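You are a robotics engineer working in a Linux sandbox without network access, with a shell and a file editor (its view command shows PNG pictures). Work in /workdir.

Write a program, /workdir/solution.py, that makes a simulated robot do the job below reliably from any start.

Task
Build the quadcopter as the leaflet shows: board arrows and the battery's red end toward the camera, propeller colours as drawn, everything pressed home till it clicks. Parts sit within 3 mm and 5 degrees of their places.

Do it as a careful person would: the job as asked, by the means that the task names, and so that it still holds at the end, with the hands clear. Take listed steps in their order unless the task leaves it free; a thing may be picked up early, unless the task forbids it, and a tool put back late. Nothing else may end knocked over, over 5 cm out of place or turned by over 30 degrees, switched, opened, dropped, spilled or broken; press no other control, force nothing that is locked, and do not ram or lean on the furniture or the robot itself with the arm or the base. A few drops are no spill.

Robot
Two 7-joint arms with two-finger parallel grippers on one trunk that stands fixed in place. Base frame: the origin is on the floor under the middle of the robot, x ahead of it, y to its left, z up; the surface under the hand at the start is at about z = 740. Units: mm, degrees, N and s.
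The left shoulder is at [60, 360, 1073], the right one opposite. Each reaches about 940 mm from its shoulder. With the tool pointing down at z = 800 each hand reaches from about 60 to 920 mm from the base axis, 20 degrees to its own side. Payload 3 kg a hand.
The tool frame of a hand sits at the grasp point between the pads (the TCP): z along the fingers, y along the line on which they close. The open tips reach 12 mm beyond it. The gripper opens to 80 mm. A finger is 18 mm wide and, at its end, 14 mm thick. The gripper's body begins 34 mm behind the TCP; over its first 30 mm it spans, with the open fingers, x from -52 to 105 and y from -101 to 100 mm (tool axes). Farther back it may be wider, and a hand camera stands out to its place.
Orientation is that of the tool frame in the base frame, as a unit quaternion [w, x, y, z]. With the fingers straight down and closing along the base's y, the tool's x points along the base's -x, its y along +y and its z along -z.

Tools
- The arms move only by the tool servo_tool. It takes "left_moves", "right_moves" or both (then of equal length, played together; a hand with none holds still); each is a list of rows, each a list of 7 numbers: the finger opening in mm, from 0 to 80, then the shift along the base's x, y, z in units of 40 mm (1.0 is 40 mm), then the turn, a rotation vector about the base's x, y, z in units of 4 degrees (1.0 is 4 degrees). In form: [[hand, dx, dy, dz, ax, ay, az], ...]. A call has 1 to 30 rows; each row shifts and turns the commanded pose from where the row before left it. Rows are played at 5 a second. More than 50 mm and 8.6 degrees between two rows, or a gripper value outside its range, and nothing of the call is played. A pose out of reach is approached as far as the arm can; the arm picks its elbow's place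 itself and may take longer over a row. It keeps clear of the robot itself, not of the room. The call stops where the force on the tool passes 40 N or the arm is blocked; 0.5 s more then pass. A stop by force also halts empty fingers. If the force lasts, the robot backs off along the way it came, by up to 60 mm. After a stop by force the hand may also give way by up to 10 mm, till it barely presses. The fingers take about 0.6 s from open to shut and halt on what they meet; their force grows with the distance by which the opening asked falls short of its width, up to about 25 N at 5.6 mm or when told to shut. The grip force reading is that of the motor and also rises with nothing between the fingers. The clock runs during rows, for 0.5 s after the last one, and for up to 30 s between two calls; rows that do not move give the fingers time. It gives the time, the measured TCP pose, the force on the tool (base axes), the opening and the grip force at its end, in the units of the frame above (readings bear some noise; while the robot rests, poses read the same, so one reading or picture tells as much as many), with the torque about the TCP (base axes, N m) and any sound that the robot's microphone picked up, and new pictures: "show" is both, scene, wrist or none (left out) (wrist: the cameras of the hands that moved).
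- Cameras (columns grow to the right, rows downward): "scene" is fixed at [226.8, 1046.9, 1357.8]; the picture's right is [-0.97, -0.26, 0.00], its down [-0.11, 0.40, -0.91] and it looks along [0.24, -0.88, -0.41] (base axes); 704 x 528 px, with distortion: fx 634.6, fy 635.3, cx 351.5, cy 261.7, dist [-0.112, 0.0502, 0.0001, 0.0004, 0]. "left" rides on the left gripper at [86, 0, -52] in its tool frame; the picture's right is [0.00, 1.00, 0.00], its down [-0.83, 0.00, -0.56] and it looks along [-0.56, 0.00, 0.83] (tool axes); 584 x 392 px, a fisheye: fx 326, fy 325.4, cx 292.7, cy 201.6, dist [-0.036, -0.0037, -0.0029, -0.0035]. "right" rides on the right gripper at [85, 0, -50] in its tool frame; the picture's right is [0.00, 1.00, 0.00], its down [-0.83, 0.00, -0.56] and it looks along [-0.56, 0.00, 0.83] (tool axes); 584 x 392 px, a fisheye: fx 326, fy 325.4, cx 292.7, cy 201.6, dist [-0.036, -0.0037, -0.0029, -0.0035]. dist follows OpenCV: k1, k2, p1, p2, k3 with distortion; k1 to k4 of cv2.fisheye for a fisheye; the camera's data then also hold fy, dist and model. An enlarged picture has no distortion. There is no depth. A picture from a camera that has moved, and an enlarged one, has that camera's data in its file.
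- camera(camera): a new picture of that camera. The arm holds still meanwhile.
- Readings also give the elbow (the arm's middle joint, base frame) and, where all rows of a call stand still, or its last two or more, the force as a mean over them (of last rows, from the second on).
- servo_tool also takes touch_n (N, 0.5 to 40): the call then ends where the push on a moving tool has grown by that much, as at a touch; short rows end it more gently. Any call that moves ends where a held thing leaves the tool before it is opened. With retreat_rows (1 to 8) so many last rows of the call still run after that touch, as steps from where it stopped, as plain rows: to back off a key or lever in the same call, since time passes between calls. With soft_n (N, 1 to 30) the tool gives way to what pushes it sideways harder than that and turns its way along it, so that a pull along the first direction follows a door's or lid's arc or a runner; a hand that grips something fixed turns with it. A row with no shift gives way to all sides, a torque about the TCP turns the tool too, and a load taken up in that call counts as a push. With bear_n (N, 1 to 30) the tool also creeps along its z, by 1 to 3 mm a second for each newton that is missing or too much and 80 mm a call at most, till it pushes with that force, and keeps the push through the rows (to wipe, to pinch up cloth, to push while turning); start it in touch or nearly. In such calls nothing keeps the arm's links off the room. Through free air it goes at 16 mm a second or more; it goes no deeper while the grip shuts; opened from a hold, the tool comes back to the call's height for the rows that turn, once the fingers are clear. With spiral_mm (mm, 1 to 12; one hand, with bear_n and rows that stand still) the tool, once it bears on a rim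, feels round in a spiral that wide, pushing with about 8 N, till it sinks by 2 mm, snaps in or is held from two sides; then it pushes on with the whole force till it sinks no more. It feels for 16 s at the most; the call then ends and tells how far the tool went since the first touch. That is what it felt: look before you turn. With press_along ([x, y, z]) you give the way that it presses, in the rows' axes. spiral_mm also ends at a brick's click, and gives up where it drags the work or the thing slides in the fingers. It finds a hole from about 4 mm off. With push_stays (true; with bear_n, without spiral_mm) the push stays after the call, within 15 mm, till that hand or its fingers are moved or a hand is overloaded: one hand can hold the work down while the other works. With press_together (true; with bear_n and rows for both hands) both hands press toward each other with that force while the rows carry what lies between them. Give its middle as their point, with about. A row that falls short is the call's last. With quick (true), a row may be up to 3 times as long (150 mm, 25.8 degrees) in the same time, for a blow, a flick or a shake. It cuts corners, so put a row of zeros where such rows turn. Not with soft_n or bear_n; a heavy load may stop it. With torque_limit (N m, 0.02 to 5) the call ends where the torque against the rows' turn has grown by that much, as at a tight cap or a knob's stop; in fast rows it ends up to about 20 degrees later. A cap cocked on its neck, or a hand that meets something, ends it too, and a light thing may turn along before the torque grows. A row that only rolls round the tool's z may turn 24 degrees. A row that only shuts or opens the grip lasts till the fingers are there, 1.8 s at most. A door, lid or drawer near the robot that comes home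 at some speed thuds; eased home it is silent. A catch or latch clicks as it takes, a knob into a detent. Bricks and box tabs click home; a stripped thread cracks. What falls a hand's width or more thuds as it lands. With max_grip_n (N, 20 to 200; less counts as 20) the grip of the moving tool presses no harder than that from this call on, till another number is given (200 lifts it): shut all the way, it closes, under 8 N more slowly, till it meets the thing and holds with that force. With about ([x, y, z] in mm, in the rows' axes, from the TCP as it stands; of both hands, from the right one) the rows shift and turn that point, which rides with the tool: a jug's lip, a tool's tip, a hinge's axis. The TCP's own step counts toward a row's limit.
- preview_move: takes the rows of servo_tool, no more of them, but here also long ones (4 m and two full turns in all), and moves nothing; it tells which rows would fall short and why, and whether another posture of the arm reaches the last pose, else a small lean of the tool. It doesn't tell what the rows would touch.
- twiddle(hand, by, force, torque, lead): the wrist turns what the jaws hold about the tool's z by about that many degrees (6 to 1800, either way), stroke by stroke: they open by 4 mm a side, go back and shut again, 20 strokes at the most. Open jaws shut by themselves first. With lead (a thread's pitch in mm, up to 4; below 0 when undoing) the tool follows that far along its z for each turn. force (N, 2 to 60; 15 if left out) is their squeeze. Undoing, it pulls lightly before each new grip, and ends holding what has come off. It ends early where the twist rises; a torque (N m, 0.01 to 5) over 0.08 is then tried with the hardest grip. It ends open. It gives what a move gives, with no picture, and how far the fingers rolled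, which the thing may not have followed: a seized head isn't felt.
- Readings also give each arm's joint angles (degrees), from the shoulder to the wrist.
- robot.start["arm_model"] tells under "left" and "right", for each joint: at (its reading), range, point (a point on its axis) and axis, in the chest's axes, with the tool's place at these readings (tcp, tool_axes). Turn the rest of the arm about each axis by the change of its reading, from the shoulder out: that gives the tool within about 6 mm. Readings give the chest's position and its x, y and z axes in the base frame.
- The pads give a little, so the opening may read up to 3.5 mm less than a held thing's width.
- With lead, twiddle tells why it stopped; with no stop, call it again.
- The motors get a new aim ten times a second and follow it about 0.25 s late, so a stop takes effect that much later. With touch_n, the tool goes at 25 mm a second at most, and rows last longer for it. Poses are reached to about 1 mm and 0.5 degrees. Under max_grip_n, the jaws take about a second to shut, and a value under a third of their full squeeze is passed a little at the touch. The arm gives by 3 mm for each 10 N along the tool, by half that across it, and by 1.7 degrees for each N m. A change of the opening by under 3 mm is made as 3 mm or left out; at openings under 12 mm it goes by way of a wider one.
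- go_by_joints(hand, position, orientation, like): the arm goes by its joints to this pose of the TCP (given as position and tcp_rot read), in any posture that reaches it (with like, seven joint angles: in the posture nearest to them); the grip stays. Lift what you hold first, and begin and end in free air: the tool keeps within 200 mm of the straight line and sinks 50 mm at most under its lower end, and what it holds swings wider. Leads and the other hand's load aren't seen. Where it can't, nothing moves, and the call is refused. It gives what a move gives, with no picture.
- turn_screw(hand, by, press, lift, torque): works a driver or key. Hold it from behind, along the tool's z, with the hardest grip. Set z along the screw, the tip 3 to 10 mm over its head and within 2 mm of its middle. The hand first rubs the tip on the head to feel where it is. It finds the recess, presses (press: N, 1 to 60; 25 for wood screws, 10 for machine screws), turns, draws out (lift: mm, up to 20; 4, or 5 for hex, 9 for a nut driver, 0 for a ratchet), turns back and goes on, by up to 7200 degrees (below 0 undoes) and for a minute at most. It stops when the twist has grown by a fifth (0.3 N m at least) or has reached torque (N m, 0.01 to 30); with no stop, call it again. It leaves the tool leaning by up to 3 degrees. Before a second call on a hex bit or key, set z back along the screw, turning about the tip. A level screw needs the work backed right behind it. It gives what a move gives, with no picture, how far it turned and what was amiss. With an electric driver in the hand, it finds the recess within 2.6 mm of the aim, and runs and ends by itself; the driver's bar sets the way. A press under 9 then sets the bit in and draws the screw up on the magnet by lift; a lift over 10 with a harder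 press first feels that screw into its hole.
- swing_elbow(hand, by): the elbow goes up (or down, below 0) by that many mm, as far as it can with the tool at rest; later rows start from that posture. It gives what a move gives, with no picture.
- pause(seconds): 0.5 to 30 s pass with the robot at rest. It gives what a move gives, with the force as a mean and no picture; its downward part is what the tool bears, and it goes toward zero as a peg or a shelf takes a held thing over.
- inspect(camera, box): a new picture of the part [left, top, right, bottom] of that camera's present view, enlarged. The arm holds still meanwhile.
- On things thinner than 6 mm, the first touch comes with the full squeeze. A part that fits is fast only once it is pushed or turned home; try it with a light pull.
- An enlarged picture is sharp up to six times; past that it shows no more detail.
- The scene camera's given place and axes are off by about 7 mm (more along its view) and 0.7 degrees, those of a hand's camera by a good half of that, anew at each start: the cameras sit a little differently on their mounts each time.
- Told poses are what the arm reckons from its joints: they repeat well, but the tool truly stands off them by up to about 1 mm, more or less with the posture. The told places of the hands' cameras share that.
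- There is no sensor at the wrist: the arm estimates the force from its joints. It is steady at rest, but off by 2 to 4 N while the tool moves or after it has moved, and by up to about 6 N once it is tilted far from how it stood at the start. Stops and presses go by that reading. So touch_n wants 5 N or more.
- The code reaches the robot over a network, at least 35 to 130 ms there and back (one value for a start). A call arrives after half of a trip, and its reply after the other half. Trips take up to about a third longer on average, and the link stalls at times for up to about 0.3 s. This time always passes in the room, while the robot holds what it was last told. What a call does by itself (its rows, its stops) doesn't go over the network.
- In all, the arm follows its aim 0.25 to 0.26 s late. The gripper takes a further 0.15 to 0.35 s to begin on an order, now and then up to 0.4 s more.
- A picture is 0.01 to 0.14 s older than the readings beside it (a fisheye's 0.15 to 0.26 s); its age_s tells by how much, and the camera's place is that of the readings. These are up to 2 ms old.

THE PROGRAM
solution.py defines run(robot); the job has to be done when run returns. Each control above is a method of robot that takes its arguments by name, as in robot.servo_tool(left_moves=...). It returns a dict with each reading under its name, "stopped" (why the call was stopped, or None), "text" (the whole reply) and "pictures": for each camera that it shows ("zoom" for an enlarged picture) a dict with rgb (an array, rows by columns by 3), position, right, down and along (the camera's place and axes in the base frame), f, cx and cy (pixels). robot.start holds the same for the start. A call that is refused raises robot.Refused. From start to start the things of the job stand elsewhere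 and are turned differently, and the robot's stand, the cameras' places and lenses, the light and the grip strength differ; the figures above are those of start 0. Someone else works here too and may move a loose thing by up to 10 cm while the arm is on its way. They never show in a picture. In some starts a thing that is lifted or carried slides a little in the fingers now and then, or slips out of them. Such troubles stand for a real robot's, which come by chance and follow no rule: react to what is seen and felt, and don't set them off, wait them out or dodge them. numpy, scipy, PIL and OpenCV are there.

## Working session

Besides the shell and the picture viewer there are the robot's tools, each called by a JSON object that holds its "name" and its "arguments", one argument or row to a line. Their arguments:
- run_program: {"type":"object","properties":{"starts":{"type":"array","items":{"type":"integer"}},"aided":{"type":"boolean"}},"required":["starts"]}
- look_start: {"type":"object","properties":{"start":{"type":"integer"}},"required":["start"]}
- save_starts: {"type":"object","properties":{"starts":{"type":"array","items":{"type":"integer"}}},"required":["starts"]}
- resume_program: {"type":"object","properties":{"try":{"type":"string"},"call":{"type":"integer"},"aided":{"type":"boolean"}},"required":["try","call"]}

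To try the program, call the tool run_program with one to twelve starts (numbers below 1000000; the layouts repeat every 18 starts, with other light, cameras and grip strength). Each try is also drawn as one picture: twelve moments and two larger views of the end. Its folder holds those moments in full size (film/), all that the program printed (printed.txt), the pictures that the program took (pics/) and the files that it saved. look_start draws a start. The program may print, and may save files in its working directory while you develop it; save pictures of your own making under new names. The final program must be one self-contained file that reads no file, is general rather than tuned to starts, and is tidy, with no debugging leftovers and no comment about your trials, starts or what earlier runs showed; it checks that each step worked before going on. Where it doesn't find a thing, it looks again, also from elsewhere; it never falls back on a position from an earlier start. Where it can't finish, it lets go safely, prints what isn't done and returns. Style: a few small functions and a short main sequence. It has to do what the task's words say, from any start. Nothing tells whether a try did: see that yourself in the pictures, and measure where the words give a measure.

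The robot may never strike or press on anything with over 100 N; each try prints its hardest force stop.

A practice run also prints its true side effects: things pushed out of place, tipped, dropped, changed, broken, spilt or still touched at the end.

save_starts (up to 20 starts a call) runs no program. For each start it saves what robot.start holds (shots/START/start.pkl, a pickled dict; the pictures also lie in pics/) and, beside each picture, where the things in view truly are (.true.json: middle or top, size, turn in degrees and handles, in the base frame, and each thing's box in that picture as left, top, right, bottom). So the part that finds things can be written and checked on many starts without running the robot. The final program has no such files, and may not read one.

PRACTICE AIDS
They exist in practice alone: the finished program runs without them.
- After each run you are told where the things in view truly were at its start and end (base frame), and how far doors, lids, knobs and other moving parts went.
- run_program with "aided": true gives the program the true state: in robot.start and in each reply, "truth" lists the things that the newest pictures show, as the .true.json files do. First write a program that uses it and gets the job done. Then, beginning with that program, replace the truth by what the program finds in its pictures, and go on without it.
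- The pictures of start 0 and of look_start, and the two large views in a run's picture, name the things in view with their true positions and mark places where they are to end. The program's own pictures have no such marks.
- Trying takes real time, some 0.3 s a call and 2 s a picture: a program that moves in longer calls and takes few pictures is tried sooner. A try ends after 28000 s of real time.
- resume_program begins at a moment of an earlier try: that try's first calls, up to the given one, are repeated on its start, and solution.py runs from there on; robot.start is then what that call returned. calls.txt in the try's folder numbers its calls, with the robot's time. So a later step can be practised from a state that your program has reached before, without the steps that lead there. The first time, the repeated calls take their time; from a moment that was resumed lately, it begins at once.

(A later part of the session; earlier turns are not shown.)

```bash
cd /workdir; sed -n 1,420p solution.py
```

```text
"""Builds the quadcopter of the leaflet with two arms.

Every part has a small 3D model whose edges are fitted to the pictures of the hand cameras: on the table
before the grasp, in the fingers over its place, and on the frame afterwards.  Lengths are in mm, angles in
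degrees, and poses are 4 x 4 matrices in the base frame unless a name says otherwise.
"""
import itertools
from contextlib import suppress
from dataclasses import dataclass, replace
from functools import reduce

import cv2
import numpy as np
from scipy.optimize import least_squares
from scipy.spatial import ConvexHull
from scipy.spatial.transform import Rotation


class Astray(Exception):
    """A thing is not where it was thought to be, or a step did not work.  near tells where to look, and weight
    how much patience it uses up."""

    def __init__(self, message, near, weight=1):
        super().__init__(message)
        self.near, self.weight = np.array(near[:2]), weight


# ---------------------------------------------------------------- poses and shapes

def pose(x=0.0, y=0.0, z=0.0, yaw=0.0, pitch=0.0, roll=0.0):
    T = np.eye(4)
    T[:3, :3] = Rotation.from_euler("ZXY", [yaw, roll, pitch], degrees=True).as_matrix()
    T[:3, 3] = x, y, z
    return T


def shift(vector):
    T = np.eye(4)
    T[:3, 3] = vector
    return T


def twist(step):
    """The pose of a shift (mm) and a rotation vector (radians)."""
    T = np.eye(4)
    T[:3, :3], T[:3, 3] = cv2.Rodrigues(np.array(step[3:6], float))[0], step[:3]
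    return T


def untwist(T):
    return np.r_[T[:3, 3], Rotation.from_matrix(T[:3, :3]).as_rotvec()]


inv = np.linalg.inv
UP = np.array([0.0, 0.0, 1.0])


def apply(T, points):
    return np.asarray(points, float) @ T[:3, :3].T + T[:3, 3]


def unit(v):
    return v / (np.linalg.norm(v, axis=-1, keepdims=True) + 1e-12)


def heading(vector):
    return np.degrees(np.arctan2(vector[1], vector[0]))


def angle(a, b):
    return np.degrees(np.arccos(np.clip(np.sum(unit(a) * unit(b), -1), -1, 1)))


def ring(radius, z, x=0.0, y=0.0, corners=32):
    a = np.linspace(0, 2 * np.pi, corners, endpoint=False)
    return np.c_[x + radius * np.cos(a), y + radius * np.sin(a), np.full(corners, z)]


def outline(length, width, z, x=0.0, y=0.0, corner=0.0):
    """A level rectangle, its corners rounded."""
    points = []
    for quarter, (sx, sy) in enumerate([(1, 1), (-1, 1), (-1, -1), (1, -1)]):
        for a in (quarter + np.linspace(0, 1, 5 if corner else 1)) * np.pi / 2:
            points.append([x + sx * (length / 2 - corner) + corner * np.cos(a),
                           y + sy * (width / 2 - corner) + corner * np.sin(a), z])
    return np.array(points)


def mirrored(half, z):
    """A level polygon from its half on the +y side."""
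    return np.array([(x, y, z) for x, y in half] + [(x, -y, z) for x, y in half[::-1] if y])


def prism(base, top):
    return np.r_[base, base * [1, 1, 0] + [0, 0, top]]


def lathe(profile, x=0.0, y=0.0, corners=32):
    return np.vstack([ring(radius, z, x, y, corners) for radius, z in profile])


def pillow(length, width, height, fillet):
    """A box with rounded edges that stands on z = 0."""
    arc = [(fillet * np.sin(a), fillet * (1 - np.cos(a))) for a in np.radians([1, 22, 45, 68, 90])]
    return np.vstack([outline(length - 2 * (fillet - r), width - 2 * (fillet - r), z, corner=r)
                      for r, rise in arc for z in (rise, height - rise)])


class Shape:
    """Convex solids and closed lines, as points along the edges that a camera may see."""

    def __init__(self, solids, lines=(), step=1.0):
        self.solids, self.lines, self.hulls, edges = solids, list(lines), [], []
        for corners in solids:
            hull = ConvexHull(corners)
            self.hulls.append(np.unique(hull.equations.round(4), axis=0))
            face, k = np.nonzero(hull.neighbors > np.arange(len(hull.simplices))[:, None])
            ends = corners[hull.simplices[face[:, None], (k[:, None] + [1, 2]) % 3]]
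            normals = np.stack([hull.equations[face, :3], hull.equations[hull.neighbors[face, k], :3]], 1)
            edges.append(np.concatenate([ends, normals], 1)[angle(normals[:, 0], normals[:, 1]) > 1])
        for line in lines:
            up = np.tile(UP, (len(line), 1))
            edges.append(np.stack([line, np.roll(line, 1, 0), up, -up], 1))
        a, b, n1, n2 = np.concatenate(edges).transpose(1, 0, 2)
        length = np.linalg.norm(b - a, axis=1)
        count = np.ceil(length / step).astype(int)
        edge = np.repeat(np.arange(len(a)), count)
        share = np.concatenate([(np.arange(n) + 0.5) / n for n in count])
        self.points = a[edge] + (b - a)[edge] * share[:, None]
        self.tangents, self.n1, self.n2 = unit(b - a)[edge], n1[edge], n2[edge]
        self.weights = (length / np.maximum(count, 1))[edge]
        self.crease = angle(self.n1, self.n2) > 27
        self.corners = np.vstack([*solids, *lines])
        self.middle = (self.corners.min(0) + self.corners.max(0)) / 2
        self.radius = np.linalg.norm(self.corners - self.middle, axis=1).max()

    def hides(self, points, eye):
        """Which of the points lie behind a solid as seen from the eye (all in the shape's own frame)."""
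        rays = unit(eye - points)
        hidden = np.zeros(len(points), bool)
        for planes in self.hulls:
            slope = rays @ planes[:, :3].T + 1e-9
            reach = -(points @ planes[:, :3].T + planes[:, 3] + 0.05) / slope
            enter = np.where(slope < 0, reach, 0).max(1)
            hidden |= np.maximum(enter, 0) < np.where(slope > 0, reach, np.inf).min(1)
        return hidden

    def visible(self, eye):
        rays = unit(eye - self.points)
        a, b = np.sum(rays * self.n1, 1), np.sum(rays * self.n2, 1)
        found = np.nonzero((a * b < 0) | (self.crease & (a > 0) & (b > 0)))[0]
        return found[~self.hides(self.points[found], eye)]


# ---------------------------------------------------------------- the kit (x forward, z up from the underside)

TABLE = 740.0
DECK = 16.0
CUPS = [(75, 82), (75, -82), (-75, -82), (-75, 82)]
CORNERS = list(itertools.product((-15.25, 15.25), repeat=2))


def frame_shape():
    solids = [prism(mirrored([(88, 13), (60, 27), (-6, 27), (-80, 18), (-100, 8)], 10), DECK),
              prism(outline(75.9, 31.9, DECK, -39.5, corner=1.5), 22),
              prism(outline(21.7, 24.7, DECK, 76, corner=1.5), 21), prism(ring(7, DECK, -91), 26)]
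    lines = [outline(72.3, 28.3, 22, -39.5), outline(18.15, 21.15, 21, 76), ring(4.2, 26, -91)]
    for x, y in CUPS:
        strut = apply(pose(x, y, yaw=np.degrees(np.arctan2(y, x))), prism(outline(59, 13.1, 10, -45.5), DECK))
        solids += [prism(ring(17.1, 10, x, y), 22), strut]
        lines.append(ring(15, 22, x, y))
    solids += [lathe([(1.5, DECK), (1.5, 39.5), (0.5, 41)], 30 + x, y, 16) for x, y in CORNERS]
    for side in (1, -1):
        solids += [prism(outline(27.7, 1.7, DECK, 30, side * 21.6), 18.6),
                   prism(outline(2.8, 27.7, DECK, 30 + side * 24.05), 18.6)]
    return Shape(solids, lines, 2.0)


def board_shape():
    solids = [prism(outline(38, 38, 4.15, corner=3.7), 5.8), prism(outline(18, 15, 5.8), 8.3)]
    solids += [prism(outline(18, 5.8, 1, y=y), 8.8) for y in (16.1, -16.1)]
    solids += [prism(ring(3.7, 0, x, y, 24), 10) for x, y in CORNERS]
    arrow = mirrored([(8.6, 0), (-0.1, 6.45), (-0.1, 2.1), (-8.1, 2.1)], 8.3)
    return Shape(solids, [ring(1.7, 10, x, y, 16) for x, y in CORNERS] + [arrow], 0.8)


def camera_shape():
    lens = apply(pose(z=13.8, pitch=90), lathe([(5.4, 7.8), (6.5, 12.2), (6.5, 19.3)]))
    return Shape([pillow(15.7, 18.85, 22.1, 1.15), lens], [], 0.6)


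def battery_shape():
    return Shape([pillow(70, 26.1, 21, 1.9)], [np.array([[23.7, -11, 21], [23.7, 11, 21]])], 0.8)


def canopy_shape():
    shell = np.r_[prism(outline(57, 51, 0, corner=4.1), 26), outline(51, 45, 31, corner=5)]
    return Shape([shell], [outline(2.75, 25.75, 31, 6 * k, corner=1.35) for k in range(-3, 4)], 0.8)


def motor_shape():
    shaft = lathe([(2.5, 19.8), (2.5, 27.5), (1.5, 29)], corners=16)
    return Shape([prism(ring(14, 0), 7.05), prism(ring(13.88, 7.05), 19.83), shaft], [], 0.6)


def aerial_shape():
    return Shape([lathe([(2.4, 0), (3, 1), (3, 8)]), prism(ring(5.1, 8), 16.1), prism(ring(2.2, 16.1), 50),
                  lathe([(5, 50), (9.05, 54), (9.05, 68.1), (7, 70.2)])], [], 0.6)


def propeller_shape(hand):
    radii = [8, 12, 17, 23, 29, 35, 41, 46, 50.7]
    upper = [radii, [4.7, 6.5, 8.05, 8.9, 8.5, 7, 4.35, 1.4, -2], [7, 7.7, 8.15, 8.25, 7.8, 7.1, 6.35, 5.75, 5]]
    lower = [radii, [-4.5, -6.3, -7.95, -9.25, -9.65, -9.3, -8.25, -7.1, -4.5],
             [2.4, 1.8, 1.3, 1.1, 1.4, 2.1, 2.95, 3.65, 4.1]]
    blade = np.r_[np.transpose(upper), np.transpose(lower)[::-1]] * [1, hand, 1]
    return Shape([prism(ring(7.53, 0), 9)],
                 [ring(2.5, 0, corners=16), ring(2.5, 9, corners=16), blade, blade * [-1, -1, 1]], 0.7)


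def hand_shape(opening):
    solids = [prism(outline(40, 200, 34), 100)]
    for side in (1, -1):
        pad, joint, slide = side * (opening / 2 + np.array([7, 12, 13]))
        solids += [prism(outline(18, 14, -12, y=pad), 6),
                   np.r_[outline(19, 8, 6, y=joint), prism(outline(22, 27, 23, y=slide), 36)]]
    return Shape(solids, step=50)


@dataclass(eq=False)
class Kind:
    """A kind of part: how it is told, held and put in."""
    name: str
    shape: Shape
    colour: str
    patch: tuple                            # middle and size of what has that colour
    holds: list = ()                        # point, line of closing, width, least height of the finger tips
    spare: list = ()                        # more holds, good only for moving it on the table
    entry: float = 0                        # how far over its seat it first meets something
    top: float = 0                          # where it is pressed home
    topple: float = 0                       # the lean from which it falls back into its usual way of lying
    turns: tuple = (0,)                     # the yaws that look alike
    rests: tuple = (pose(), pose(z=12))     # how it may lie on the table or a peg board, the usual way first
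    light: tuple = ()                       # points on top that are lighter than those at the other end

    def lean(self, T):
        """How far a pose is tipped from the usual way of lying."""
        return abs(angle(T[2, :3], UP) - angle(self.rests[0][2, :3], UP))


def across(yaws, width, tip, z, x=0):
    return [((x, 0, z), pose(yaw=yaw)[:3, 1], width, tip) for yaw in yaws]


ROUND = range(0, 360, 20)
FRAME = Kind("frame", frame_shape(), "white", (0, 0, DECK, 30))
LADEN = replace(FRAME, colour="yellow", patch=(-45.5, 0, DECK + 18, 13))      # the frame, told by the battery in it
GREEN, PURPLE = (Kind(colour + " board", board_shape(), colour, (0, 0, 6, 11),
                      holds=across([0], 38, tip, 5), spare=across([90], 38, 1.2, 5), entry=entry, top=8.8, topple=70,
                      light=((1.3, 3.4, 8.3), (1.3, -3.4, 8.3)))
                 for colour, tip, entry in (("green", 3.4, 25), ("purple", 1.5, 15)))
CAMERA = Kind("camera", camera_shape(), "black", (3, 0, 15, 7),
              holds=across([0], 19, 6.8, 11), spare=across([90], 27, 3, 12, 5.5), entry=5, top=22, topple=22)
BATTERY = Kind("battery", battery_shape(), "yellow", (-6, 0, 18, 13),
               holds=across([0], 26, 7.8, 10.5), spare=across([90], 70, 3, 10.5), entry=6, top=21, topple=35,
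               light=((-30, 8, 21), (-30, 0, 21), (-30, -8, 21)))
CANOPY = Kind("canopy", canopy_shape(), "red", (0, 0, 22, 20),
              holds=across([0], 51, 7.8, 14), spare=across([90], 57, 5, 14), entry=25, top=31, topple=35, turns=(0, 180))
MOTOR = Kind("motor", motor_shape(), "red", (0, 0, 15, 9),
             holds=across(range(0, 180, 20), 28, 7.8, 10), entry=6, top=20, topple=42, turns=ROUND)
AERIAL = Kind("aerial", aerial_shape(), "white", (0, 0, 61, 6),
              holds=across([0], 18, 1.5, 61),
              spare=[((0, 0, 35), UP, 70, 1), *across([0], 4.4, 1, 40), *across([0], 10, 1, 12)],
              entry=8, top=70, topple=60, turns=ROUND,
              rests=(pose(z=4.4, pitch=85.3), pose(z=16, pitch=96), pose(z=2.5, pitch=71), pose(z=16.4, pitch=85.3)))
# A propeller is held a little turned, so that the raised edges of its blades stay clear of the pads.
ORANGE, BLUE = (Kind(colour + " propeller", propeller_shape(hand), colour, (0, 0, 5, 20),
                     holds=across([6 * hand, 11 * hand], 15, 2, 4.5), spare=[((0, 0, 4.5), UP, 9, 2)],
                     entry=9, top=9, topple=78, turns=(0, 180), rests=(pose(z=24), pose(), pose(z=12)))
                for colour, hand in (("orange", 1), ("blue", -1)))
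PROPELLERS = ORANGE, BLUE
KINDS = [BATTERY, CANOPY, MOTOR, GREEN, PURPLE, ORANGE, BLUE, AERIAL, CAMERA]

# The leaflet: each step lists (kind, seat on the frame).
STEPS = [[(GREEN, pose(30, 0, DECK))], [(PURPLE, pose(30, 0, DECK + 10))], [(CAMERA, pose(76, 0, DECK))],
         [(BATTERY, pose(-39.5, 0, DECK))], [(CANOPY, pose(30, 0, DECK))],
         [(MOTOR, pose(x, y, DECK)) for x, y in CUPS], [(AERIAL, pose(-91, 0, 18))],
         [(kind, pose(x, y, DECK + 20.6)) for kind, (x, y) in zip(PROPELLERS * 2, CUPS)]]

# ---------------------------------------------------------------- pictures and fitting shapes to them

class View:
    """A picture with its lens, the camera's pose, the (shape, pose) pairs known to stand in the way, and how
    well edges show in it as against a usual camera."""

    def __init__(self, rgb, lens, T, blockers=(), clarity=1.0):
        self.rgb, self.lens, self.T, self.blockers, self.clarity = rgb, lens, T, list(blockers), clarity
        self.eye = T[:3, 3]

    def project(self, points):
        q, lens = (np.asarray(points, float) - self.eye) @ self.T[:3, :3], self.lens
        if lens.get("model") == "fisheye":
            off_axis = np.hypot(q[..., :1], q[..., 1:2]) + 1e-9
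            theta = np.minimum(np.arctan2(off_axis, q[..., 2:]), 1.25)
            flat = q[..., :2] / off_axis * theta * np.polyval([*lens["dist"][::-1], 1], theta ** 2)
        else:
            flat = q[..., :2] / np.maximum(q[..., 2:], 1e-3)
        return flat * [lens["f"], lens.get("fy", lens["f"])] + [lens["cx"], lens["cy"]]

    def inside(self, pixels, margin=2):
        return np.all((pixels >= margin) & (pixels < np.array(self.rgb.shape[1::-1]) - margin - 1), axis=-1)

    def scale(self, point):
        """Pixels per mm at a point."""
        ray = point - self.eye
        return self.lens["f"] / max(ray @ self.T[:3, 2], 0.5 * np.linalg.norm(ray))

    def sample(self, points, blur=0.0):
        pixels = self.project(points).astype(np.float32)
        rgb = cv2.GaussianBlur(self.rgb, (0, 0), blur) if blur > 0.3 else self.rgb
        return cv2.remap(rgb, pixels[..., 0], pixels[..., 1], cv2.INTER_LINEAR, borderMode=cv2.BORDER_REPLICATE)

    def hidden(self, points):
        hidden = ~self.inside(self.project(points))
        for shape, T in self.blockers:
            hidden |= shape.hides(apply(inv(T), points), apply(inv(T), self.eye))
        return hidden

    def edges(self, shape, T):
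        """The shape's edge points that show here: places, pixels, normals in the picture and weights."""
        found = shape.visible(apply(inv(T), self.eye))
        found = found[~self.hidden(apply(T, shape.points[found]))]
        points, tangents = apply(T, shape.points[found]), shape.tangents[found] @ T[:3, :3].T
        pixels = self.project(points)
        along = unit(self.project(points + 0.1 * tangents) - pixels)
        seen_length = np.linalg.norm(np.cross(tangents, unit(points - self.eye)), axis=1)
        return points, pixels, along[:, ::-1] * [-1, 1], shape.weights[found] * seen_length


def tones(rgb, blur):
    """Colours on a scale on which dark things have as much contrast as light ones."""
    return np.log(cv2.GaussianBlur(rgb.astype(np.float32), (0, 0), blur) + 30)


def edge_offsets(image, pixels, normals, span):
    """How far along each normal the best edge lies (pixels), and how strong it is (0 to 1)."""
    step = max(0.5, span / 10)
    offsets = np.arange(-np.ceil(span / step) - 2, np.ceil(span / step) + 3) * step
    grid = (pixels[:, None] + offsets[:, None] * normals[:, None]).astype(np.float32)
    profile = cv2.remap(image, grid[..., 0], grid[..., 1], cv2.INTER_CUBIC, borderMode=cv2.BORDER_REPLICATE)
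    slope = np.linalg.norm(profile[:, 2:] - profile[:, :-2], axis=2) / step / 2
    before, here, after = slope[:, :-2], slope[:, 1:-1], slope[:, 2:]
    strength = np.where((here > before) & (here >= after), here ** 2 / (here ** 2 + 0.035 ** 2), 0)
    best = np.argmax(strength * np.sqrt(here) * np.exp(-2 * (offsets[2:-2] / span) ** 2), 1)
    a, b, c, strength = (v[np.arange(len(best)), best] for v in (before, here, after, strength))
    return offsets[2:-2][best] + step * np.clip((a - c) / (2 * (a - 2 * b + c) - 1e-9), -1, 1), strength


def refine(views, shape, start, slack, spans=(2.0, 1.2, 0.7, 0.4)):
    """Fits a shape's pose to the edges in the views.  slack tells how far it may be from the start (mm along
    and degrees about the base's axes).  Gives the pose and the share of the shape's edges that were found."""
    scaled = np.kron(np.eye(2), start[:3, :3]) / np.r_[slack[:3], np.radians(slack[3:])][:, None]
    T, stiffness = start, scaled.T @ scaled
    for span in spans:
        reach = [max(span * view.scale(apply(T, shape.middle)), 1.5) for view in views]
        images = [tones(view.rgb, max(0.7, r / 6)) for view, r in zip(views, reach)]
        for _ in range(2):
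            rows, hits, total = [], 0.0, 1e-9
            for view, image, r in zip(views, images, reach):
                points, pixels, normals, weights = view.edges(shape, T)
                if len(points) < 10:
                    continue
                offsets, strength = edge_offsets(image, pixels, normals, r)
                nudged = [apply(T @ twist(1e-3 * e) @ inv(T), points) for e in np.eye(6)]
                slopes = np.stack([np.sum((view.project(p) - pixels) * normals, 1) for p in nudged], 1) * 1e3
                rows.append(np.c_[slopes / r, offsets / r, weights * strength])
                hits += np.sum(weights * strength * (np.abs(offsets) < 0.6 * r))
                total += weights.sum() * view.clarity
            if not rows:
                return T, 0.0
            slopes, offsets, weights = np.split(np.vstack(rows), [6, 7], axis=1)
            step = np.zeros(6)
            for width in (1.0, 0.7, 0.5, 0.5):
                weighted = (slopes * weights / (1 + ((offsets - slopes @ step[:, None]) / width) ** 2) ** 2).T
                step = np.linalg.solve(weighted @ slopes + stiffness,
                                       weighted @ offsets[:, 0] - stiffness @ untwist(inv(start) @ T))
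            T = T @ twist(step)
    return T, hits / total


def best_fit(fits):
    return max(fits, key=lambda fit: fit[1])


def facing_axes(view, point):
    """Right, down and ahead for the camera turned toward a point."""
    along = unit(point - view.eye)
    right = unit(np.cross(view.T[:3, 1], along))
    return np.c_[right, np.cross(along, right), along]


def matcher(view, shape, centre, size, shifts, detail):
    """A function that tells for a pose near the centre how well the shape's edges match the picture after each
    of the shifts.  It works on a small undistorted view that holds the edges' directions as doubled angles."""
    T = shift(view.eye)
    T[:3, :3] = facing_axes(view, centre)
    aimed = View(None, dict(f=detail * np.linalg.norm(centre - view.eye), cx=0, cy=0), T)
    moves = np.round(aimed.project(centre + shifts)).astype(int)
    half, margin = int(size * detail) + 4, np.abs(moves).max()
    grid = np.stack(np.meshgrid(*[np.arange(-half - margin, half + margin + 1) / detail] * 2), -1)
    image = tones(view.sample(centre + grid @ T[:3, :2].T, blur=0.4 * view.scale(centre) / detail), 0.8)
    dx, dy = (cv2.Sobel(image, cv2.CV_32F, *order) / 8 for order in ((1, 0), (0, 1)))
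    xx, yy, xy = (np.sum(product, 2) for product in (dx * dx, dy * dy, dx * dy))
    field = np.float32(np.dstack([xx - yy, 2 * xy]) / (xx + yy + 0.08 ** 2)[..., None])
    index, turn = (moves + margin) @ [1, 2 * margin + 1], np.arctan2(*(T[:3, 0] @ view.T[:3, :2])[::-1])

    def match(guess):
        points, _, normals, weights = view.edges(shape, guess)
        cells = np.clip(np.round(aimed.project(points)).astype(int) + half, 0, 2 * half)
        doubled = 2 * (np.arctan2(normals[:, 1], normals[:, 0]) - turn)
```

```bash
cd /workdir; sed -n 420,1100p solution.py
```

```text
        doubled = 2 * (np.arctan2(normals[:, 1], normals[:, 0]) - turn)
        template = np.zeros((2 * half + 1, 2 * half + 1, 2), np.float32)
        np.add.at(template, (cells[:, 1], cells[:, 0]), weights[:, None] * np.c_[np.cos(doubled), np.sin(doubled)])
        return cv2.matchTemplate(field, template, cv2.TM_CCORR).take(index) / (6 * shape.radius)

    return match


def search(views, shape, guesses, reach, detail=2.0, level=True, depth=0):
    """Slides each guessed pose to where its edges match the pictures best: by up to reach mm (level if seen from
    above, or else across the first view's line of sight) and by up to depth along that line.
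    Gives (score, pose) pairs, the best first."""
    centres = np.array([apply(T, shape.middle) for T in guesses])
    centre, found = centres.mean(0), []
    axes, steps = facing_axes(views[0], centre), np.arange(-reach, reach + 0.1, 1 / detail)
    shifts = np.stack(np.meshgrid(steps, steps, np.arange(-depth, depth + 0.1, 1.5 / detail)), -1).reshape(-1, 3) @ axes.T
    if level and axes[2, 2] < -0.5:
        shifts -= np.outer(shifts[:, 2] / axes[2, 2], axes[:, 2])
    size = 1.15 * shape.radius + np.linalg.norm(centres - centre, axis=1).max()
    matchers = [matcher(view, shape, centre, size, shifts, detail) for view in views]
    for T in guesses:
        scores = sum(match(T) for match in matchers) / len(views)
        found.append((scores.max(), shift(shifts[scores.argmax()]) @ T))
    return sorted(found, key=lambda match: -match[0])


def slack_of(kind):
    """How loosely a part's resting pose is known: it lies level, except for the aerial."""
    return [3, 3, 1, 2, 2, 3] if kind is AERIAL else [3, 3, 0.4, 0.2, 0.2, 3]


def turned(T, shape, yaws):
    """The pose turned about the upright through the shape's middle."""
    middle = apply(T, shape.middle)
    return [pose(*middle, yaw) @ shift(-middle) @ T for yaw in yaws]


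def locate(view, shape, guesses, reach, slack, level=True, detail=2.0):
    """The best fit from any of the guesses: (pose, support)."""
    matches = search([view], shape, guesses, reach, detail, level)[:2]
    return best_fit(refine([view], shape, T, slack) for _, T in matches)


def facing_right(view, kind, T):
    """Above 0 where the arrow or the red end shows on top as this pose has it, below 0 where it should and doesn't."""
    if not kind.light or angle(T[:3, 2], view.eye - T[:3, 3]) > 75:
        return 0.0
    marks = apply(T, [kind.light, np.multiply(kind.light, [-1, 1, 1])])
    if view.hidden(np.vstack(marks)).any():
        return 0.0
    red, green, blue = np.float32(view.sample(marks)).T
    tone = np.clip((green - blue + 4) / (np.abs(red - blue) + 4), 0.2, 1) if kind is BATTERY else green + 10
    return np.tanh(2 * np.log(tone[:, 0].mean() / tone[:, 1].mean())) - 0.5


def identify(view, kind, spot, reach, like=None, rests=None):
    """The likeliest (pose, support) of a part at rest whose coloured patch shows near a spot, turned any way or
    roughly like a given pose."""
    shape, best = kind.shape, (None, 0.0)
    for rank, rest in enumerate(rests or kind.rests):
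        patch = apply(rest, kind.patch[:3])
        place = view.eye + (spot - view.eye) * (TABLE + patch[2] - view.eye[2]) / (spot - view.eye)[2]
        yaws = np.arange(0, (*kind.turns, 360)[1] if kind is not AERIAL else 360, 7.5)
        if like is not None:
            turn = like[:2, :3] @ rest[:2, :3].T
            yaws = heading([turn[0, 0] + turn[1, 1], turn[1, 0] - turn[0, 1]]) + np.arange(-15, 16, 5)
        for span in (reach, 18) if reach > 40 else (reach,):      # a long slide changes the perspective
            matches = search([view], shape, [pose(*place, yaw) @ shift(-patch) @ rest for yaw in yaws],
                             span, np.clip(36 / shape.radius, 0.4, 2))
            place = apply(matches[0][1], kind.patch[:3])
        for _ in range(4):
            if matches and matches[0][0] > 0.1:
                start = matches[0][1]
                T, support = refine([view], shape, start, slack_of(kind), np.geomspace(1.5 + shape.radius / 40, 0.45, 4))
                best = best_fit([best, (T, support - 0.3 * (facing_right(view, kind, T) < 0) - 0.02 * rank)])
                matches = [match for match in matches
                           if angle(match[1][:3, 1], start[:3, 1]) > 40 and match[0] > 0.6 * matches[0][0]]
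        if best[1] > 0.74:
            break
    return best


def attitudes(kind, step):
    """Poses that cover all the ways in which a part may be turned about the middle of its colour."""
    period, pivot = (*kind.turns, 360)[1], np.array(kind.patch[:3]) if kind is AERIAL else kind.shape.middle
    for pitch in range(0, 181, step):
        spins = np.linspace(0, period, max(1, round(period * np.sin(np.radians(pitch)) / step)), endpoint=False)
        for yaw, spin in itertools.product(range(0, 360, step), spins):
            yield pose(yaw=yaw, pitch=pitch) @ pose(yaw=spin) @ shift(-pivot)


def recognise(views, kind, spot):
    """The likeliest (pose, support) of a part that may lie any way up and on top of something, near the first
    view's line of sight to a spot."""
    shape, fits = kind.shape, []
    size, ray = shape.radius, spot - views[0].eye
    spot = spot + ray * 10 / ray[2]
    matches = search(views[:1], shape, [shift(spot) @ T for T in attitudes(kind, 15)], kind.patch[3] + 8, 18 / size, False)
    matches = search(views, shape, [T for _, T in matches[:200]], size / 8, 18 / size, False, 30)
    while matches and len(fits) < 14:
        start = T = matches[0][1]
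        for _ in range(3):
            T = refine(views, shape, T, [5, 5, 5, 10, 10, 10], np.geomspace(1.5 + size / 12, 0.6, 4))[0]
        support = np.mean([refine([view], shape, T, [0.5] * 6, (0.8, 0.45))[1] for view in views])
        length = sum(view.edges(shape, T)[3].sum() for view in views)
        fits.append(((support - 0.4 + 0.15 * sum(facing_right(view, kind, T) for view in views)) * length, T, support))
        matches = [match for match in matches if np.linalg.norm(untwist(inv(start) @ match[1])[3:]) > 0.4]
    return max(fits, key=lambda fit: fit[0])[1:]


# ---------------------------------------------------------------- colours

CORNER, EXTENT = np.array([150, -900]), (1100, 1700)      # the stretch of the room that is mapped
CELLS = np.dstack([*(np.mgrid[:EXTENT[0]:2, :EXTENT[1]:2] + CORNER[:, None, None] + 0.5),
                   np.full(np.divide(EXTENT, 2).astype(int), TABLE + 12)])
ANY, MAT = (-99, 999), (60, 79, 65)
# The ranges of hue, saturation and brightness against the surroundings.
COLOURS = dict(red=[(-15, 15), (0.3, 1), ANY], orange=[(15, 42), (0.6, 1), ANY], yellow=[(42, 70), (0.35, 1), ANY],
               green=[(85, 128), (0.38, 1), ANY], blue=[(188, 216), (0.45, 1), ANY], purple=[(240, 310), (0.12, 1), ANY],
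               black=[ANY, (0, 0.12), (0, 0.9)], white=[ANY, (0, 0.22), (1.25, 99)], mat=[(100, 170), (0.12, 0.4), ANY],
               wood=[(24, 46), (0.33, 0.68), ANY], slate=[(190, 218), (0.2, 0.5), ANY], navy=[(218, 250), (0.45, 1), ANY])


class Chart:
    """A picture laid flat on the table in cells of 2 mm, its colours set right by the green of the mat."""

    def __init__(self, view):
        coarse = CELLS[::5, ::5]
        hidden = view.hidden(coarse.reshape(-1, 3)).reshape(coarse.shape[:2]).astype(np.uint8)
        self.shown = cv2.resize(cv2.dilate(hidden, np.ones((3, 3))), CELLS.shape[1::-1]) == 0
        self.steep = angle(view.eye - CELLS, UP) < 50
        rgb = view.sample(CELLS, 0.6).astype(np.float32)
        mat = rgb[self.shown & (np.hypot(CELLS[..., 0] - 600, CELLS[..., 1]) < 330)]
        mat = np.vstack([mat[(mat[:, 1] > 1.05 * mat[:, 0]) & (mat[:, 1] > 1.02 * mat[:, 2])], MAT])
        hue, saturation, self.value = cv2.split(cv2.cvtColor(rgb * np.float32(MAT / np.median(mat, 0)), cv2.COLOR_RGB2HSV))
        surroundings = cv2.medianBlur(np.clip(self.value, 1, 255).astype(np.uint8), 91)
        self.features = (hue + 40) % 360 - 40, saturation, self.value / surroundings

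    def mask(self, colour):
        return self.shown & np.all([(f >= low) & (f <= high) for f, (low, high) in zip(self.features, COLOURS[colour])], 0)

    def spots(self, kind):
        """Where patches of this kind's colour and size lie on or near the mat, the clearest first."""
        mask, size = np.float32(self.mask(kind.colour)), kind.patch[3]
        heat = cv2.GaussianBlur(mask, (0, 0), size / 2) - 1.5 * cv2.GaussianBlur(mask, (0, 0), size * 1.1)
        heat *= self.steep & (cv2.blur(np.float32(self.mask("mat")), (131, 131)) > 0.06)
        least = max(0.15 if kind is CAMERA else 0.025, 0.4 * heat.max())
        peaks = (heat >= cv2.dilate(heat, np.ones((2 * size + 1,) * 2))) & (heat > least)
        return CELLS[peaks][np.argsort(-heat[peaks])]


def stretches(mask, size):
    """The parts of a mask that have room for a square of this size (mm)."""
    return cv2.morphologyEx(np.uint8(mask), cv2.MORPH_OPEN, np.ones((size // 4 * 2 + 1,) * 2)) > 0


def read_ground(charts):
    """From all charts: the bare mat, the heights of the peg boards and of what stands round the mat (leaflets
    lean back, all else is upright), and the y values taken up by a wall."""
    mat = stretches(np.any([chart.mask("mat") for chart in charts], 0), 16)
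    rim = max(cv2.findContours(np.uint8(mat), cv2.RETR_EXTERNAL, cv2.CHAIN_APPROX_SIMPLE)[0], key=cv2.contourArea)
    inner = cv2.fillConvexPoly(np.zeros(mat.shape, np.uint8), np.int32(cv2.boxPoints(cv2.minAreaRect(rim))), 1) > 0
    table = [stretches(cv2.medianBlur(np.uint8(chart.mask("mat") | chart.mask("wood") | chart.mask("slate")), 7), 44)
             for chart in charts]
    shown = np.any([chart.shown for chart in charts], 0)
    boards = inner & ~mat & (cv2.dilate(np.uint8(stretches(inner & ~mat, 76)), np.ones((17, 17))) > 0)
    upright = stretches(shown & np.all([chart.mask("navy") | ~chart.shown for chart in charts], 0), 50)
    labels = cv2.connectedComponents(np.uint8(stretches(~np.any(table, 0) & ~mat & ~boards & (CELLS[..., 0] > 520), 110)))[1]
    leaning = np.isin(labels, labels[-1]) & (labels > 0)
    wall = leaning[190:330].all(0)
    heights = 2.75 * np.cumsum(leaning, 0) + 12 * (leaning | boards) + 320 * (upright | wall)
    heights = cv2.resize(np.float32(np.minimum(heights, 320)), EXTENT[::-1], interpolation=cv2.INTER_NEAREST)
    return mat, TABLE + heights, CELLS[0, wall, 1]


# ---------------------------------------------------------------- the arms

GIVE = 0.6                # mm by which the aim runs ahead of a pressing hand for each newton
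TOOL = pose(pitch=180)    # A hand's pose is that of its TCP with z up the fingers and x away from the camera.


def camera_pose(picture):
    T = shift(picture["position"])
    T[:3, :3] = Rotation.from_matrix(np.c_[picture["right"], picture["down"], picture["along"]]).as_matrix()
    return T


class Linkage:
    """The geometry of an arm: what it can reach, and how its joints follow the hand."""

    def __init__(self, start, side):
        model, chest = start["arm_model"][side], np.array(start["chest position"])
        self.sign, self.zero, self.range = 1 if side == "left" else -1, np.array(model["at"]), np.array(model["range"])
        self.pivots, self.axes = model["point"] + chest, unit(np.array(model["axis"]))
        self.tcp = shift(model["tcp"] + chest)
        self.tcp[:3, :3] = np.transpose(model["tool_axes"])
        self.shoulder, self.rest = self.pivots[0], pose(430, 380 * self.sign, 1130)
        self.upper, self.fore = np.linalg.norm(self.pivots[[3, 4]] - self.pivots[[0, 3]], axis=1)

    def posture(self, T):
        """With the elbow up: the reach to spare, the wrist's bend and roll, and the places of wrist and elbow."""
        up = T[:3, 2]
        knuckle = T[:3, 3] + 207 * up
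        forearm = unit((knuckle - self.shoulder) * [1, 1, 0])
        for _ in range(5):
            out = unit(forearm - up * (forearm @ up))
            wrist = knuckle - 88 * out
            span = np.linalg.norm(wrist - self.shoulder)
            ahead = (wrist - self.shoulder) / span
            over = unit([0, 0, 1] - ahead * ahead[2])
            dip = np.arccos(min((self.fore ** 2 + span ** 2 - self.upper ** 2) / (2 * self.fore * span), 1))
            forearm = ahead * np.cos(dip + 0.211) - over * np.sin(dip + 0.211)
        elbow = wrist - self.fore * (ahead * np.cos(dip) - over * np.sin(dip))
        bend = angle(forearm, -up) * np.sign(min(out[:2] @ ahead[:2], out @ forearm))
        roll = self.sign * np.degrees(np.arctan2(np.cross(out, T[:3, 0]) @ up, out @ T[:3, 0]))
        return self.upper + self.fore - span, bend, (roll + 225) % 360 - 225, wrist, elbow

    def ease(self, T):
        """How far the pose is inside the arm's limits and clear of the other, parked hand; below 0 it is not."""
        spare, bend, roll, _, _ = self.posture(T)
        knuckle = apply(T, 207 * UP)[:2]
        crossing = min(np.linalg.norm(knuckle - self.rest[:2, 3] * [1, -1]) - 220, knuckle @ [0.6, self.sign])
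        return min(spare - 2, 470 - spare, crossing, 3 * min(bend - 11, 150 - bend, 111 - roll, roll + 201))

    def coordinates(self, T):
        """x, y, z, yaw, pitch and roll, the yaw counted the way round that the wrist can go."""
        yaw, roll, pitch = Rotation.from_matrix(T[:3, :3]).as_euler("ZXY", degrees=True)
        _, _, turn, wrist, _ = self.posture(T)
        near = heading(wrist - self.shoulder) + self.sign * turn
        return np.array([*T[:3, 3], near + (yaw - near + 180) % 360 - 180, pitch, roll])

    def between(self, a, b, stride, turn=7.0):
        a, b = self.coordinates(a), self.coordinates(b)
        count = int(max(np.linalg.norm((b - a)[:3]) / stride, np.abs(b - a)[3:].sum() / turn)) + 1
        return [pose(*(a + (b - a) * k / count)) for k in range(1, count + 1)]

    def skeleton(self, joints):
        """The hand's pose, the elbow's place and the Jacobian (m, radians) at these joint angles."""
        T, pivots, axes = np.eye(4), [], []
        for pivot, axis, turn in zip(self.pivots, self.axes, np.radians(joints - self.zero)):
            pivots.append(apply(T, pivot))
            axes.append(T[:3, :3] @ axis)
            T = T @ shift(pivot) @ twist([0, 0, 0, *axis * turn]) @ shift(-pivot)
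        T = T @ self.tcp @ TOOL
        return T, pivots[3], np.c_[np.cross(axes, T[:3, 3] - pivots) / 1000, axes].T

    def follow(self, joints, goal, swing=0.0):
        """The joint angles after a short step to a pose, and after a swing of the elbow by a few degrees."""
        for wish in (swing, 0):
            T, _, jacobian = self.skeleton(joints)
            free = np.radians([0, 0, wish, 0, 0, 0, 0])
            error = np.r_[(goal - T)[:3, 3] / 1000, untwist(goal @ inv(T))[3:]] - jacobian @ free
            step = free + jacobian.T @ np.linalg.solve(jacobian @ jacobian.T + 1e-4 * np.eye(6), error)
            joints = np.clip(joints + np.degrees(step), *self.range.T)
        return joints
< truncated lines 256-402 >
...       told = camera_pose(picture)
        self.T = told @ inv(self.mount)
        return View(picture["rgb"], picture, told @ self.correction,
                    [(hand_shape(self.width), self.T), *blockers], self.clarity)

    def facing(self, point, yaw, pitch, distance):
        """The pose from which the camera looks straight at a point."""
        T = pose(yaw=yaw, pitch=pitch)
        return shift(point - apply(T @ self.mount, [0, 0, distance])) @ T

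# ---------------------------------------------------------------- keeping clear of things

def sheet(x, y, z, step=4.0):
    """Points on a box given by its (low, high) ranges: its underside and its four sides."""
    axes = [np.linspace(low, high, int((high - low) / step) + 2) for low, high in (x, y, z)]
    grid = np.stack(np.meshgrid(*axes), -1).reshape(-1, 3)
    return grid[np.isin(grid[:, 0], x) | np.isin(grid[:, 1], y) | (grid[:, 2] == z[0])]


FINGER = np.vstack([sheet((-9, 9), (0, 15), (-9, 6), 3), sheet((-6.5, 6.5), (0, 15), (-12, -11), 3),
                    sheet((-11, 11), (4, 22), (8, 14)), sheet((-12, 12), (0, 29), (20, 30))])
BODY = np.vstack([sheet((-22, 22), (-104, 104), (31, 40), 8), sheet((-34, 34), (-106, 106), (55, 110), 14),
                  sheet((24, 55), (-17, 17), (38, 78), 8), sheet((-92, -72), (-17, 17), (31, 40), 8),
                  sheet((-108, -30), (-17, 17), (46, 76), 8), sheet((-50, 50), (-85, 85), (110, 160), 25),
                  sheet((-55, 55), (-55, 55), (160, 290), 28)])
PLAY = 11    # how much wider than a part the fingers open
JOINT = lathe([(35, -50), (55, -28), (62, 0)], corners=10)


def hand_points(opening):
    finger = FINGER + [0, opening / 2, 0]
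    return np.vstack([finger, finger * [1, -1, 1], BODY])


def arm_points(arm, T, *riders):
    """Points on the forearm, and those that ride on the hand, for a pose of the hand."""
    wrist, elbow = arm.posture(T)[3:]
    return np.vstack([apply(T, np.vstack(riders))] + [JOINT + wrist + (elbow - wrist) * k for k in (0, 0.2, 0.4)])


class Relief:
    """The height of whatever stands on the table, in cells of 1 mm, and the (arm, pose) pairs that went wrong."""

    def __init__(self, ground, solids, flops):
        heights = np.full(EXTENT, TABLE, np.float32)
        for solid in sorted(solids, key=lambda solid: solid[:, 2].max()):
            footprint = cv2.convexHull(np.round(solid[:, 1::-1] - CORNER[::-1]).astype(np.int32))
            cv2.fillConvexPoly(heights, footprint, float(solid[:, 2].max()))
        heights = np.maximum(heights, ground)
        self.heights = {margin: cv2.dilate(heights, np.ones((2 * margin + 1,) * 2, np.uint8)) for margin in (1, 6)}
        self.flops, self.costs = flops, {}

    def under(self, points, margin=1):
        cells = np.clip(np.round(points[..., :2] - CORNER).astype(int), 0, np.array(EXTENT) - 1)
        return self.heights[margin][cells[..., 0], cells[..., 1]]

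    def clearance(self, points, margin=1):
        """How far the points could sink before one of them comes within the margin of something."""
        return np.min(points[:, 2] - self.under(points, margin))

    def cost(self, arm, T, width):
        """How awkward a pose of the hand round something so wide is; infinite where the arm can't take it."""
        key = arm.side, width, *np.round(T[:3] * [50, 50, 50, 2]).ravel()
        if key not in self.costs:
            self.costs[key], ease = np.inf, min(arm.ease(T), arm.ease(pose(z=50) @ T))
            points = arm_points(arm, T, hand_points(width), hand_points(min(width + PLAY, 80))) if ease > 0 else None
            if ease > 0 and self.clearance(points) > 0.2:
                flops = sum(other is arm and np.linalg.norm(untwist(inv(flop) @ T) * [1, 1, 0.3, 60, 60, 60]) < 30
                            for other, flop in self.flops)
                self.costs[key] = (lean_cost(T) + max(0, 30 - ease) + 12 * (self.clearance(points, 6) < 0.2)
                                   + 0.04 * abs(arm.posture(T)[2] + 45) + 100 * flops)
        return self.costs[key]


def lean_cost(T):
    return 0.03 * np.degrees(np.arccos(min(T[2, 2], 1))) ** 2


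def solids_at(shape, T):
    return [apply(T, solid) for solid in shape.solids + shape.lines]


def assembly(parts):
    """The shape of the frame with these (kind, seat) pairs on it."""
    return Shape(FRAME.shape.solids + [apply(seat, solid) for kind, seat in parts for solid in kind.shape.solids],
                 FRAME.shape.lines + [apply(seat, line) for kind, seat in parts for line in kind.shape.lines], 1.5)


class Piece:
    """A loose part and where it lies; rests holds its way of lying where that is none of the usual ones."""

    def __init__(self, kind, T, rests=None):
        self.kind, self.T, self.rests = kind, T, rests


class Bench:
    """What is known of the table: the frame with the parts in it, the loose pieces, and what else stands there."""

    def __init__(self, arms):
        self.arms, self.frame, self.built = arms, None, FRAME.shape
        self.fitted, self.loose, self.held, self.tried, self.pressed = [], [], None, None, True
        self.mat, self.ground, self.flops, self.examined = None, TABLE, [], []

    def steps(self):
        """The leaflet's steps that are still to do, each with its open (kind, seat) pairs."""
        done = [(kind, *seat[:3, 3].round()) for kind, seat in self.fitted]
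        steps = [[(kind, seat) for kind, seat in step if (kind, *seat[:3, 3].round()) not in done] for step in STEPS]
        return [step for step in steps if step]

    def missing(self, kind):
        wanted = sum(other is kind for step in self.steps() for other, _ in step)
        return wanted - sum(piece.kind is kind for piece in self.loose)

    def record(self, fitted):
        """Notes which parts sit in the frame; one that was just added is still to be pressed home."""
        self.pressed, self.fitted, self.built = len(fitted) < len(self.fitted), fitted, assembly(fitted)
        self.tried, self.flops = None, []

    def add_peg(self, foot):
        """Notes the peg that is left standing where a propeller sat."""
        cv2.circle(self.ground, np.int32(np.round(foot[:2] - CORNER))[::-1].tolist(), 4, float(foot[2]) + 9, -1)

    def clicked(self):
        return any(arm.clicked() for arm in self.arms)

    def relief(self, without=None):
        solids = [] if self.frame is None else solids_at(self.built, self.frame)
        for piece in self.loose:
            solids += solids_at(piece.kind.shape, piece.T) if piece is not without else []
        return Relief(self.ground, solids, self.flops)

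    def covers(self, point):
        """Whether the frame stands over this point of the table."""
        below = apply(inv(self.frame), [point]) * [1, 1, 0]
        return self.built.hides(below, below[0] + 500 * UP)[0]

    def claimed(self, point, colour):
        """Whether a known part that shows this colour lies at this point."""
        known = [(piece.kind, piece.T) for piece in self.loose] + [(kind, self.frame @ T) for kind, T in self.fitted]
        return any(np.linalg.norm((apply(T, kind.patch[:3]) - point)[:2]) < kind.patch[3] + 8
                   for kind, T in known if colour in (kind.colour, "black", "white"))


# ---------------------------------------------------------------- planning grasps and ways

TILTS = (0, 12, -12, 21, -21, 27, -27, 33, 40)


class Grasp:
    """An arm's hold on a piece: the hand's pose in the piece's own frame (G), and the width between the pads."""

    def __init__(self, arm, piece, G, width):
        self.arm, self.piece, self.G, self.width = arm, piece, G, width

    def cost(self, relief, T):
        return relief.cost(self.arm, T @ self.G, self.width)

    def load(self):
        """The piece's corners in the hand's frame."""
        return apply(inv(self.G), self.piece.kind.shape.points)


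def grasps(arms, piece, holds, skew=0, lift=0, aside=0):
    """The ways to take a piece by these holds, the upright ones first.  With a skew the fingers close at a slant,
    with a lift they take it higher up, and aside moves them off its middle."""
    for tilt, (point, line, width, tip), side in itertools.product(TILTS, holds, (1, -1)):
        line, drop = side * piece.T[:3, :3] @ line, 9 * np.abs(pose(pitch=tilt)[2, :3]).sum()
        span = (width + 18 * np.sin(np.radians(abs(skew)))) / np.cos(np.radians(skew))
        if abs(line[2]) < 0.7 and span < 74:
            hold = pose(*apply(piece.T, point), heading(line) - 90, roll=np.degrees(np.arcsin(line[2])))
            near = apply(inv(hold) @ piece.T, piece.kind.shape.points)
            heights = near[np.linalg.norm(near[:, :2], axis=1) < width / 2 + 20, 2]
            rise = max(0, heights.min() + tip + drop, heights.max() - 28) + lift
            if not lift or rise - drop < min(heights.max() - 3.5, width / 6):
                hand = hold @ pose(aside, 0, rise, skew, tilt) @ pose(z=3)
                yield from (Grasp(arm, piece, inv(piece.T) @ hand, span) for arm in arms)


def cheapest(options, count):
    """The first few of some (cost, ...) tuples, without those that can't be done."""
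    return sorted((option for option in options if option[0] < np.inf), key=lambda option: option[0])[:count]


def any_grasps(bench, relief, piece):
    """(cost, grasp) pairs for just moving a piece; in a tight place, poorer ones."""
    for skew, lift, aside in [(0, 0, 0), (0, 3, 0), (0, 0, 5), (12, 0, 0), (0, 7, 0), (0, 3, 5), (24, 0, 0), (12, 3, 5),
                              (0, 12, 0), (24, 3, 0), (24, 7, 0)]:
        options = cheapest(((grasp.cost(relief, piece.T) + extra, grasp)
                            for holds, extra in ((piece.kind.holds, 0), (piece.kind.spare, 25))
                            for turn, offset in itertools.product({skew, -skew}, {aside, -aside})
                            for grasp in grasps(bench.arms, piece, holds, turn, lift, offset)), 80)
        if options:
            break
    return options


def best_turn(bench, relief, grasp, seat):
    """The cost and the seat, turned the way that suits the hand best.  A propeller can be pushed round later,
    and the aerial's head should not hide its plug from the camera."""
    kind = grasp.piece.kind
    blind = kind is AERIAL and np.linalg.norm((grasp.G @ grasp.arm.mount)[:2, 3]) < 35
    return min(((grasp.cost(relief, bench.frame @ seat @ pose(yaw=turn)) + 30 * (turn not in kind.turns) + 80 * blind,
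                 seat @ pose(yaw=turn))
                for turn in (ROUND if kind in PROPELLERS else kind.turns)), key=lambda option: option[0])


def plan_direct(bench, piece, seat):
    """The cheapest (cost, grasp, seat) that brings a piece to its seat in one go."""
    relief, best = bench.relief(piece), (np.inf, None, seat)
    for grasp in grasps(bench.arms, piece, piece.kind.holds):
        if lean_cost(piece.T @ grasp.G) < best[0] and grasp.cost(relief, piece.T) < best[0]:
            cost, turned = best_turn(bench, relief, grasp, seat)
            best = min(best, (cost + grasp.cost(relief, piece.T), grasp, turned), key=lambda option: option[0])
    return best


def free_spots(bench, relief, radius):
    """Bare places on the mat, those that both hands reach best first."""
    spots = sorted(itertools.product(range(380, 740, 30), range(-330, 340, 30)), key=lambda s: np.hypot(s[0] - 480, s[1]))
    disc = np.vstack([ring(r, TABLE + 1) for r in np.linspace(0, radius, 9)])
    return [spot for spot in spots if relief.clearance(disc + [*spot, 0], 6) > 0
            and np.mean(bench.mat[tuple(np.int32((disc[:, :2] + spot - CORNER).T / 2))]) > 0.9]


def laid_at(piece, spot, yaw):
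    """The piece's pose when it is moved to a spot on the table and turned."""
    middle, floor = apply(piece.T, piece.kind.shape.middle), apply(piece.T, piece.kind.shape.corners)[:, 2].min()
    return pose(*spot, TABLE, yaw) @ pose(*-middle[:2], -floor) @ piece.T


def plan_relay(bench, piece, seat):
    """The cheapest (cost, grasp, pose) that puts a piece down where it can then be taken for its seat."""
    relief, kind, best = bench.relief(piece), piece.kind, (np.inf, None, None)
    firsts = any_grasps(bench, relief, piece)[:10]
    seconds = cheapest(((best_turn(bench, relief, grasp, seat)[0], grasp)
                        for grasp in grasps(bench.arms, piece, kind.holds)), 10)
    for count, spot in enumerate(free_spots(bench, relief, kind.shape.radius + 18) if firsts and seconds else []):
        for yaw in range(0, 360, 30):
            T = laid_at(piece, spot, yaw)
            onward = min(cost + grasp.cost(relief, T) for cost, grasp in seconds) + 20
            if onward < best[0]:
                best = min(best, *((onward + cost + grasp.cost(relief, T), grasp, T) for cost, grasp in firsts),
                           key=lambda option: option[0])
        if count > 3 and best[0] < np.inf:
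            break
    return best


def plan_righting(bench, piece):
    """The cheapest (cost, grasp, pose) that lets a tipped piece fall back into its usual way of lying, or else
    onto a side from which that can be done."""
    relief, kind, swings, plans = bench.relief(piece), piece.kind, [], []
    hands = [pose(pitch=tilt) for tilt in range(-72, 91, 3)] + [pose(roll=tilt) for tilt in (-40, -30, 30, 40)]
    for cost, grasp in any_grasps(bench, relief, piece):
        load, fingers = grasp.load(), hand_points(grasp.width + PLAY)
        for hand in hands:
            lean, low = kind.lean(hand @ inv(grasp.G)), apply(hand, load)[:, 2].min()
            fall = max(0, low - apply(hand, fingers)[:, 2].min() + 4) if hand[2, 2] < 0.9 else 0
            outcome = 0.7 * lean if lean < kind.topple else 130 + abs(lean - 86)
            swings.append((0.3 * cost + 0.05 * lean_cost(hand) + outcome + 2 * fall,
                           grasp, pose(z=TABLE + fall - low) @ hand))
    spots = [(spot, crowded) for crowded, margin in ((0, 45), (6, 30), (12, 12))
             for spot in free_spots(bench, relief, kind.shape.radius + margin)[:16:2]]
    for cost, grasp, hand in cheapest(swings, 8):
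        for (spot, crowded), yaw in itertools.product(spots, range(0, 360, 30)):
            T = pose(*spot, 0, yaw) @ hand
            rise = max(0, 0.5 - relief.clearance(apply(T, hand_points(grasp.width + PLAY)), 6))
            extra = relief.cost(grasp.arm, pose(z=rise) @ T, grasp.width) - lean_cost(T)
            plans.append((cost + crowded + rise + 0.5 * extra, grasp, pose(z=rise) @ T @ inv(grasp.G)))
    return min(plans + [(np.inf, None, None)], key=lambda plan: plan[0])


def tip_poses(bench, top, step, tilts):
    """(arm, pose) pairs in which the finger tips stand on a point."""
    for arm, tilt, yaw in itertools.product(bench.arms, tilts, range(0, 360, step)):
        yield arm, pose(*top, heading(bench.frame[:3, 0]) + yaw, tilt) @ pose(-5 * np.sign(tilt), 0, 12)


def detour(arm, T):
    return np.linalg.norm((T - arm.T)[:3, 3]) / 10 + np.linalg.norm(untwist(inv(T) @ arm.T)[3:]) * 15
```

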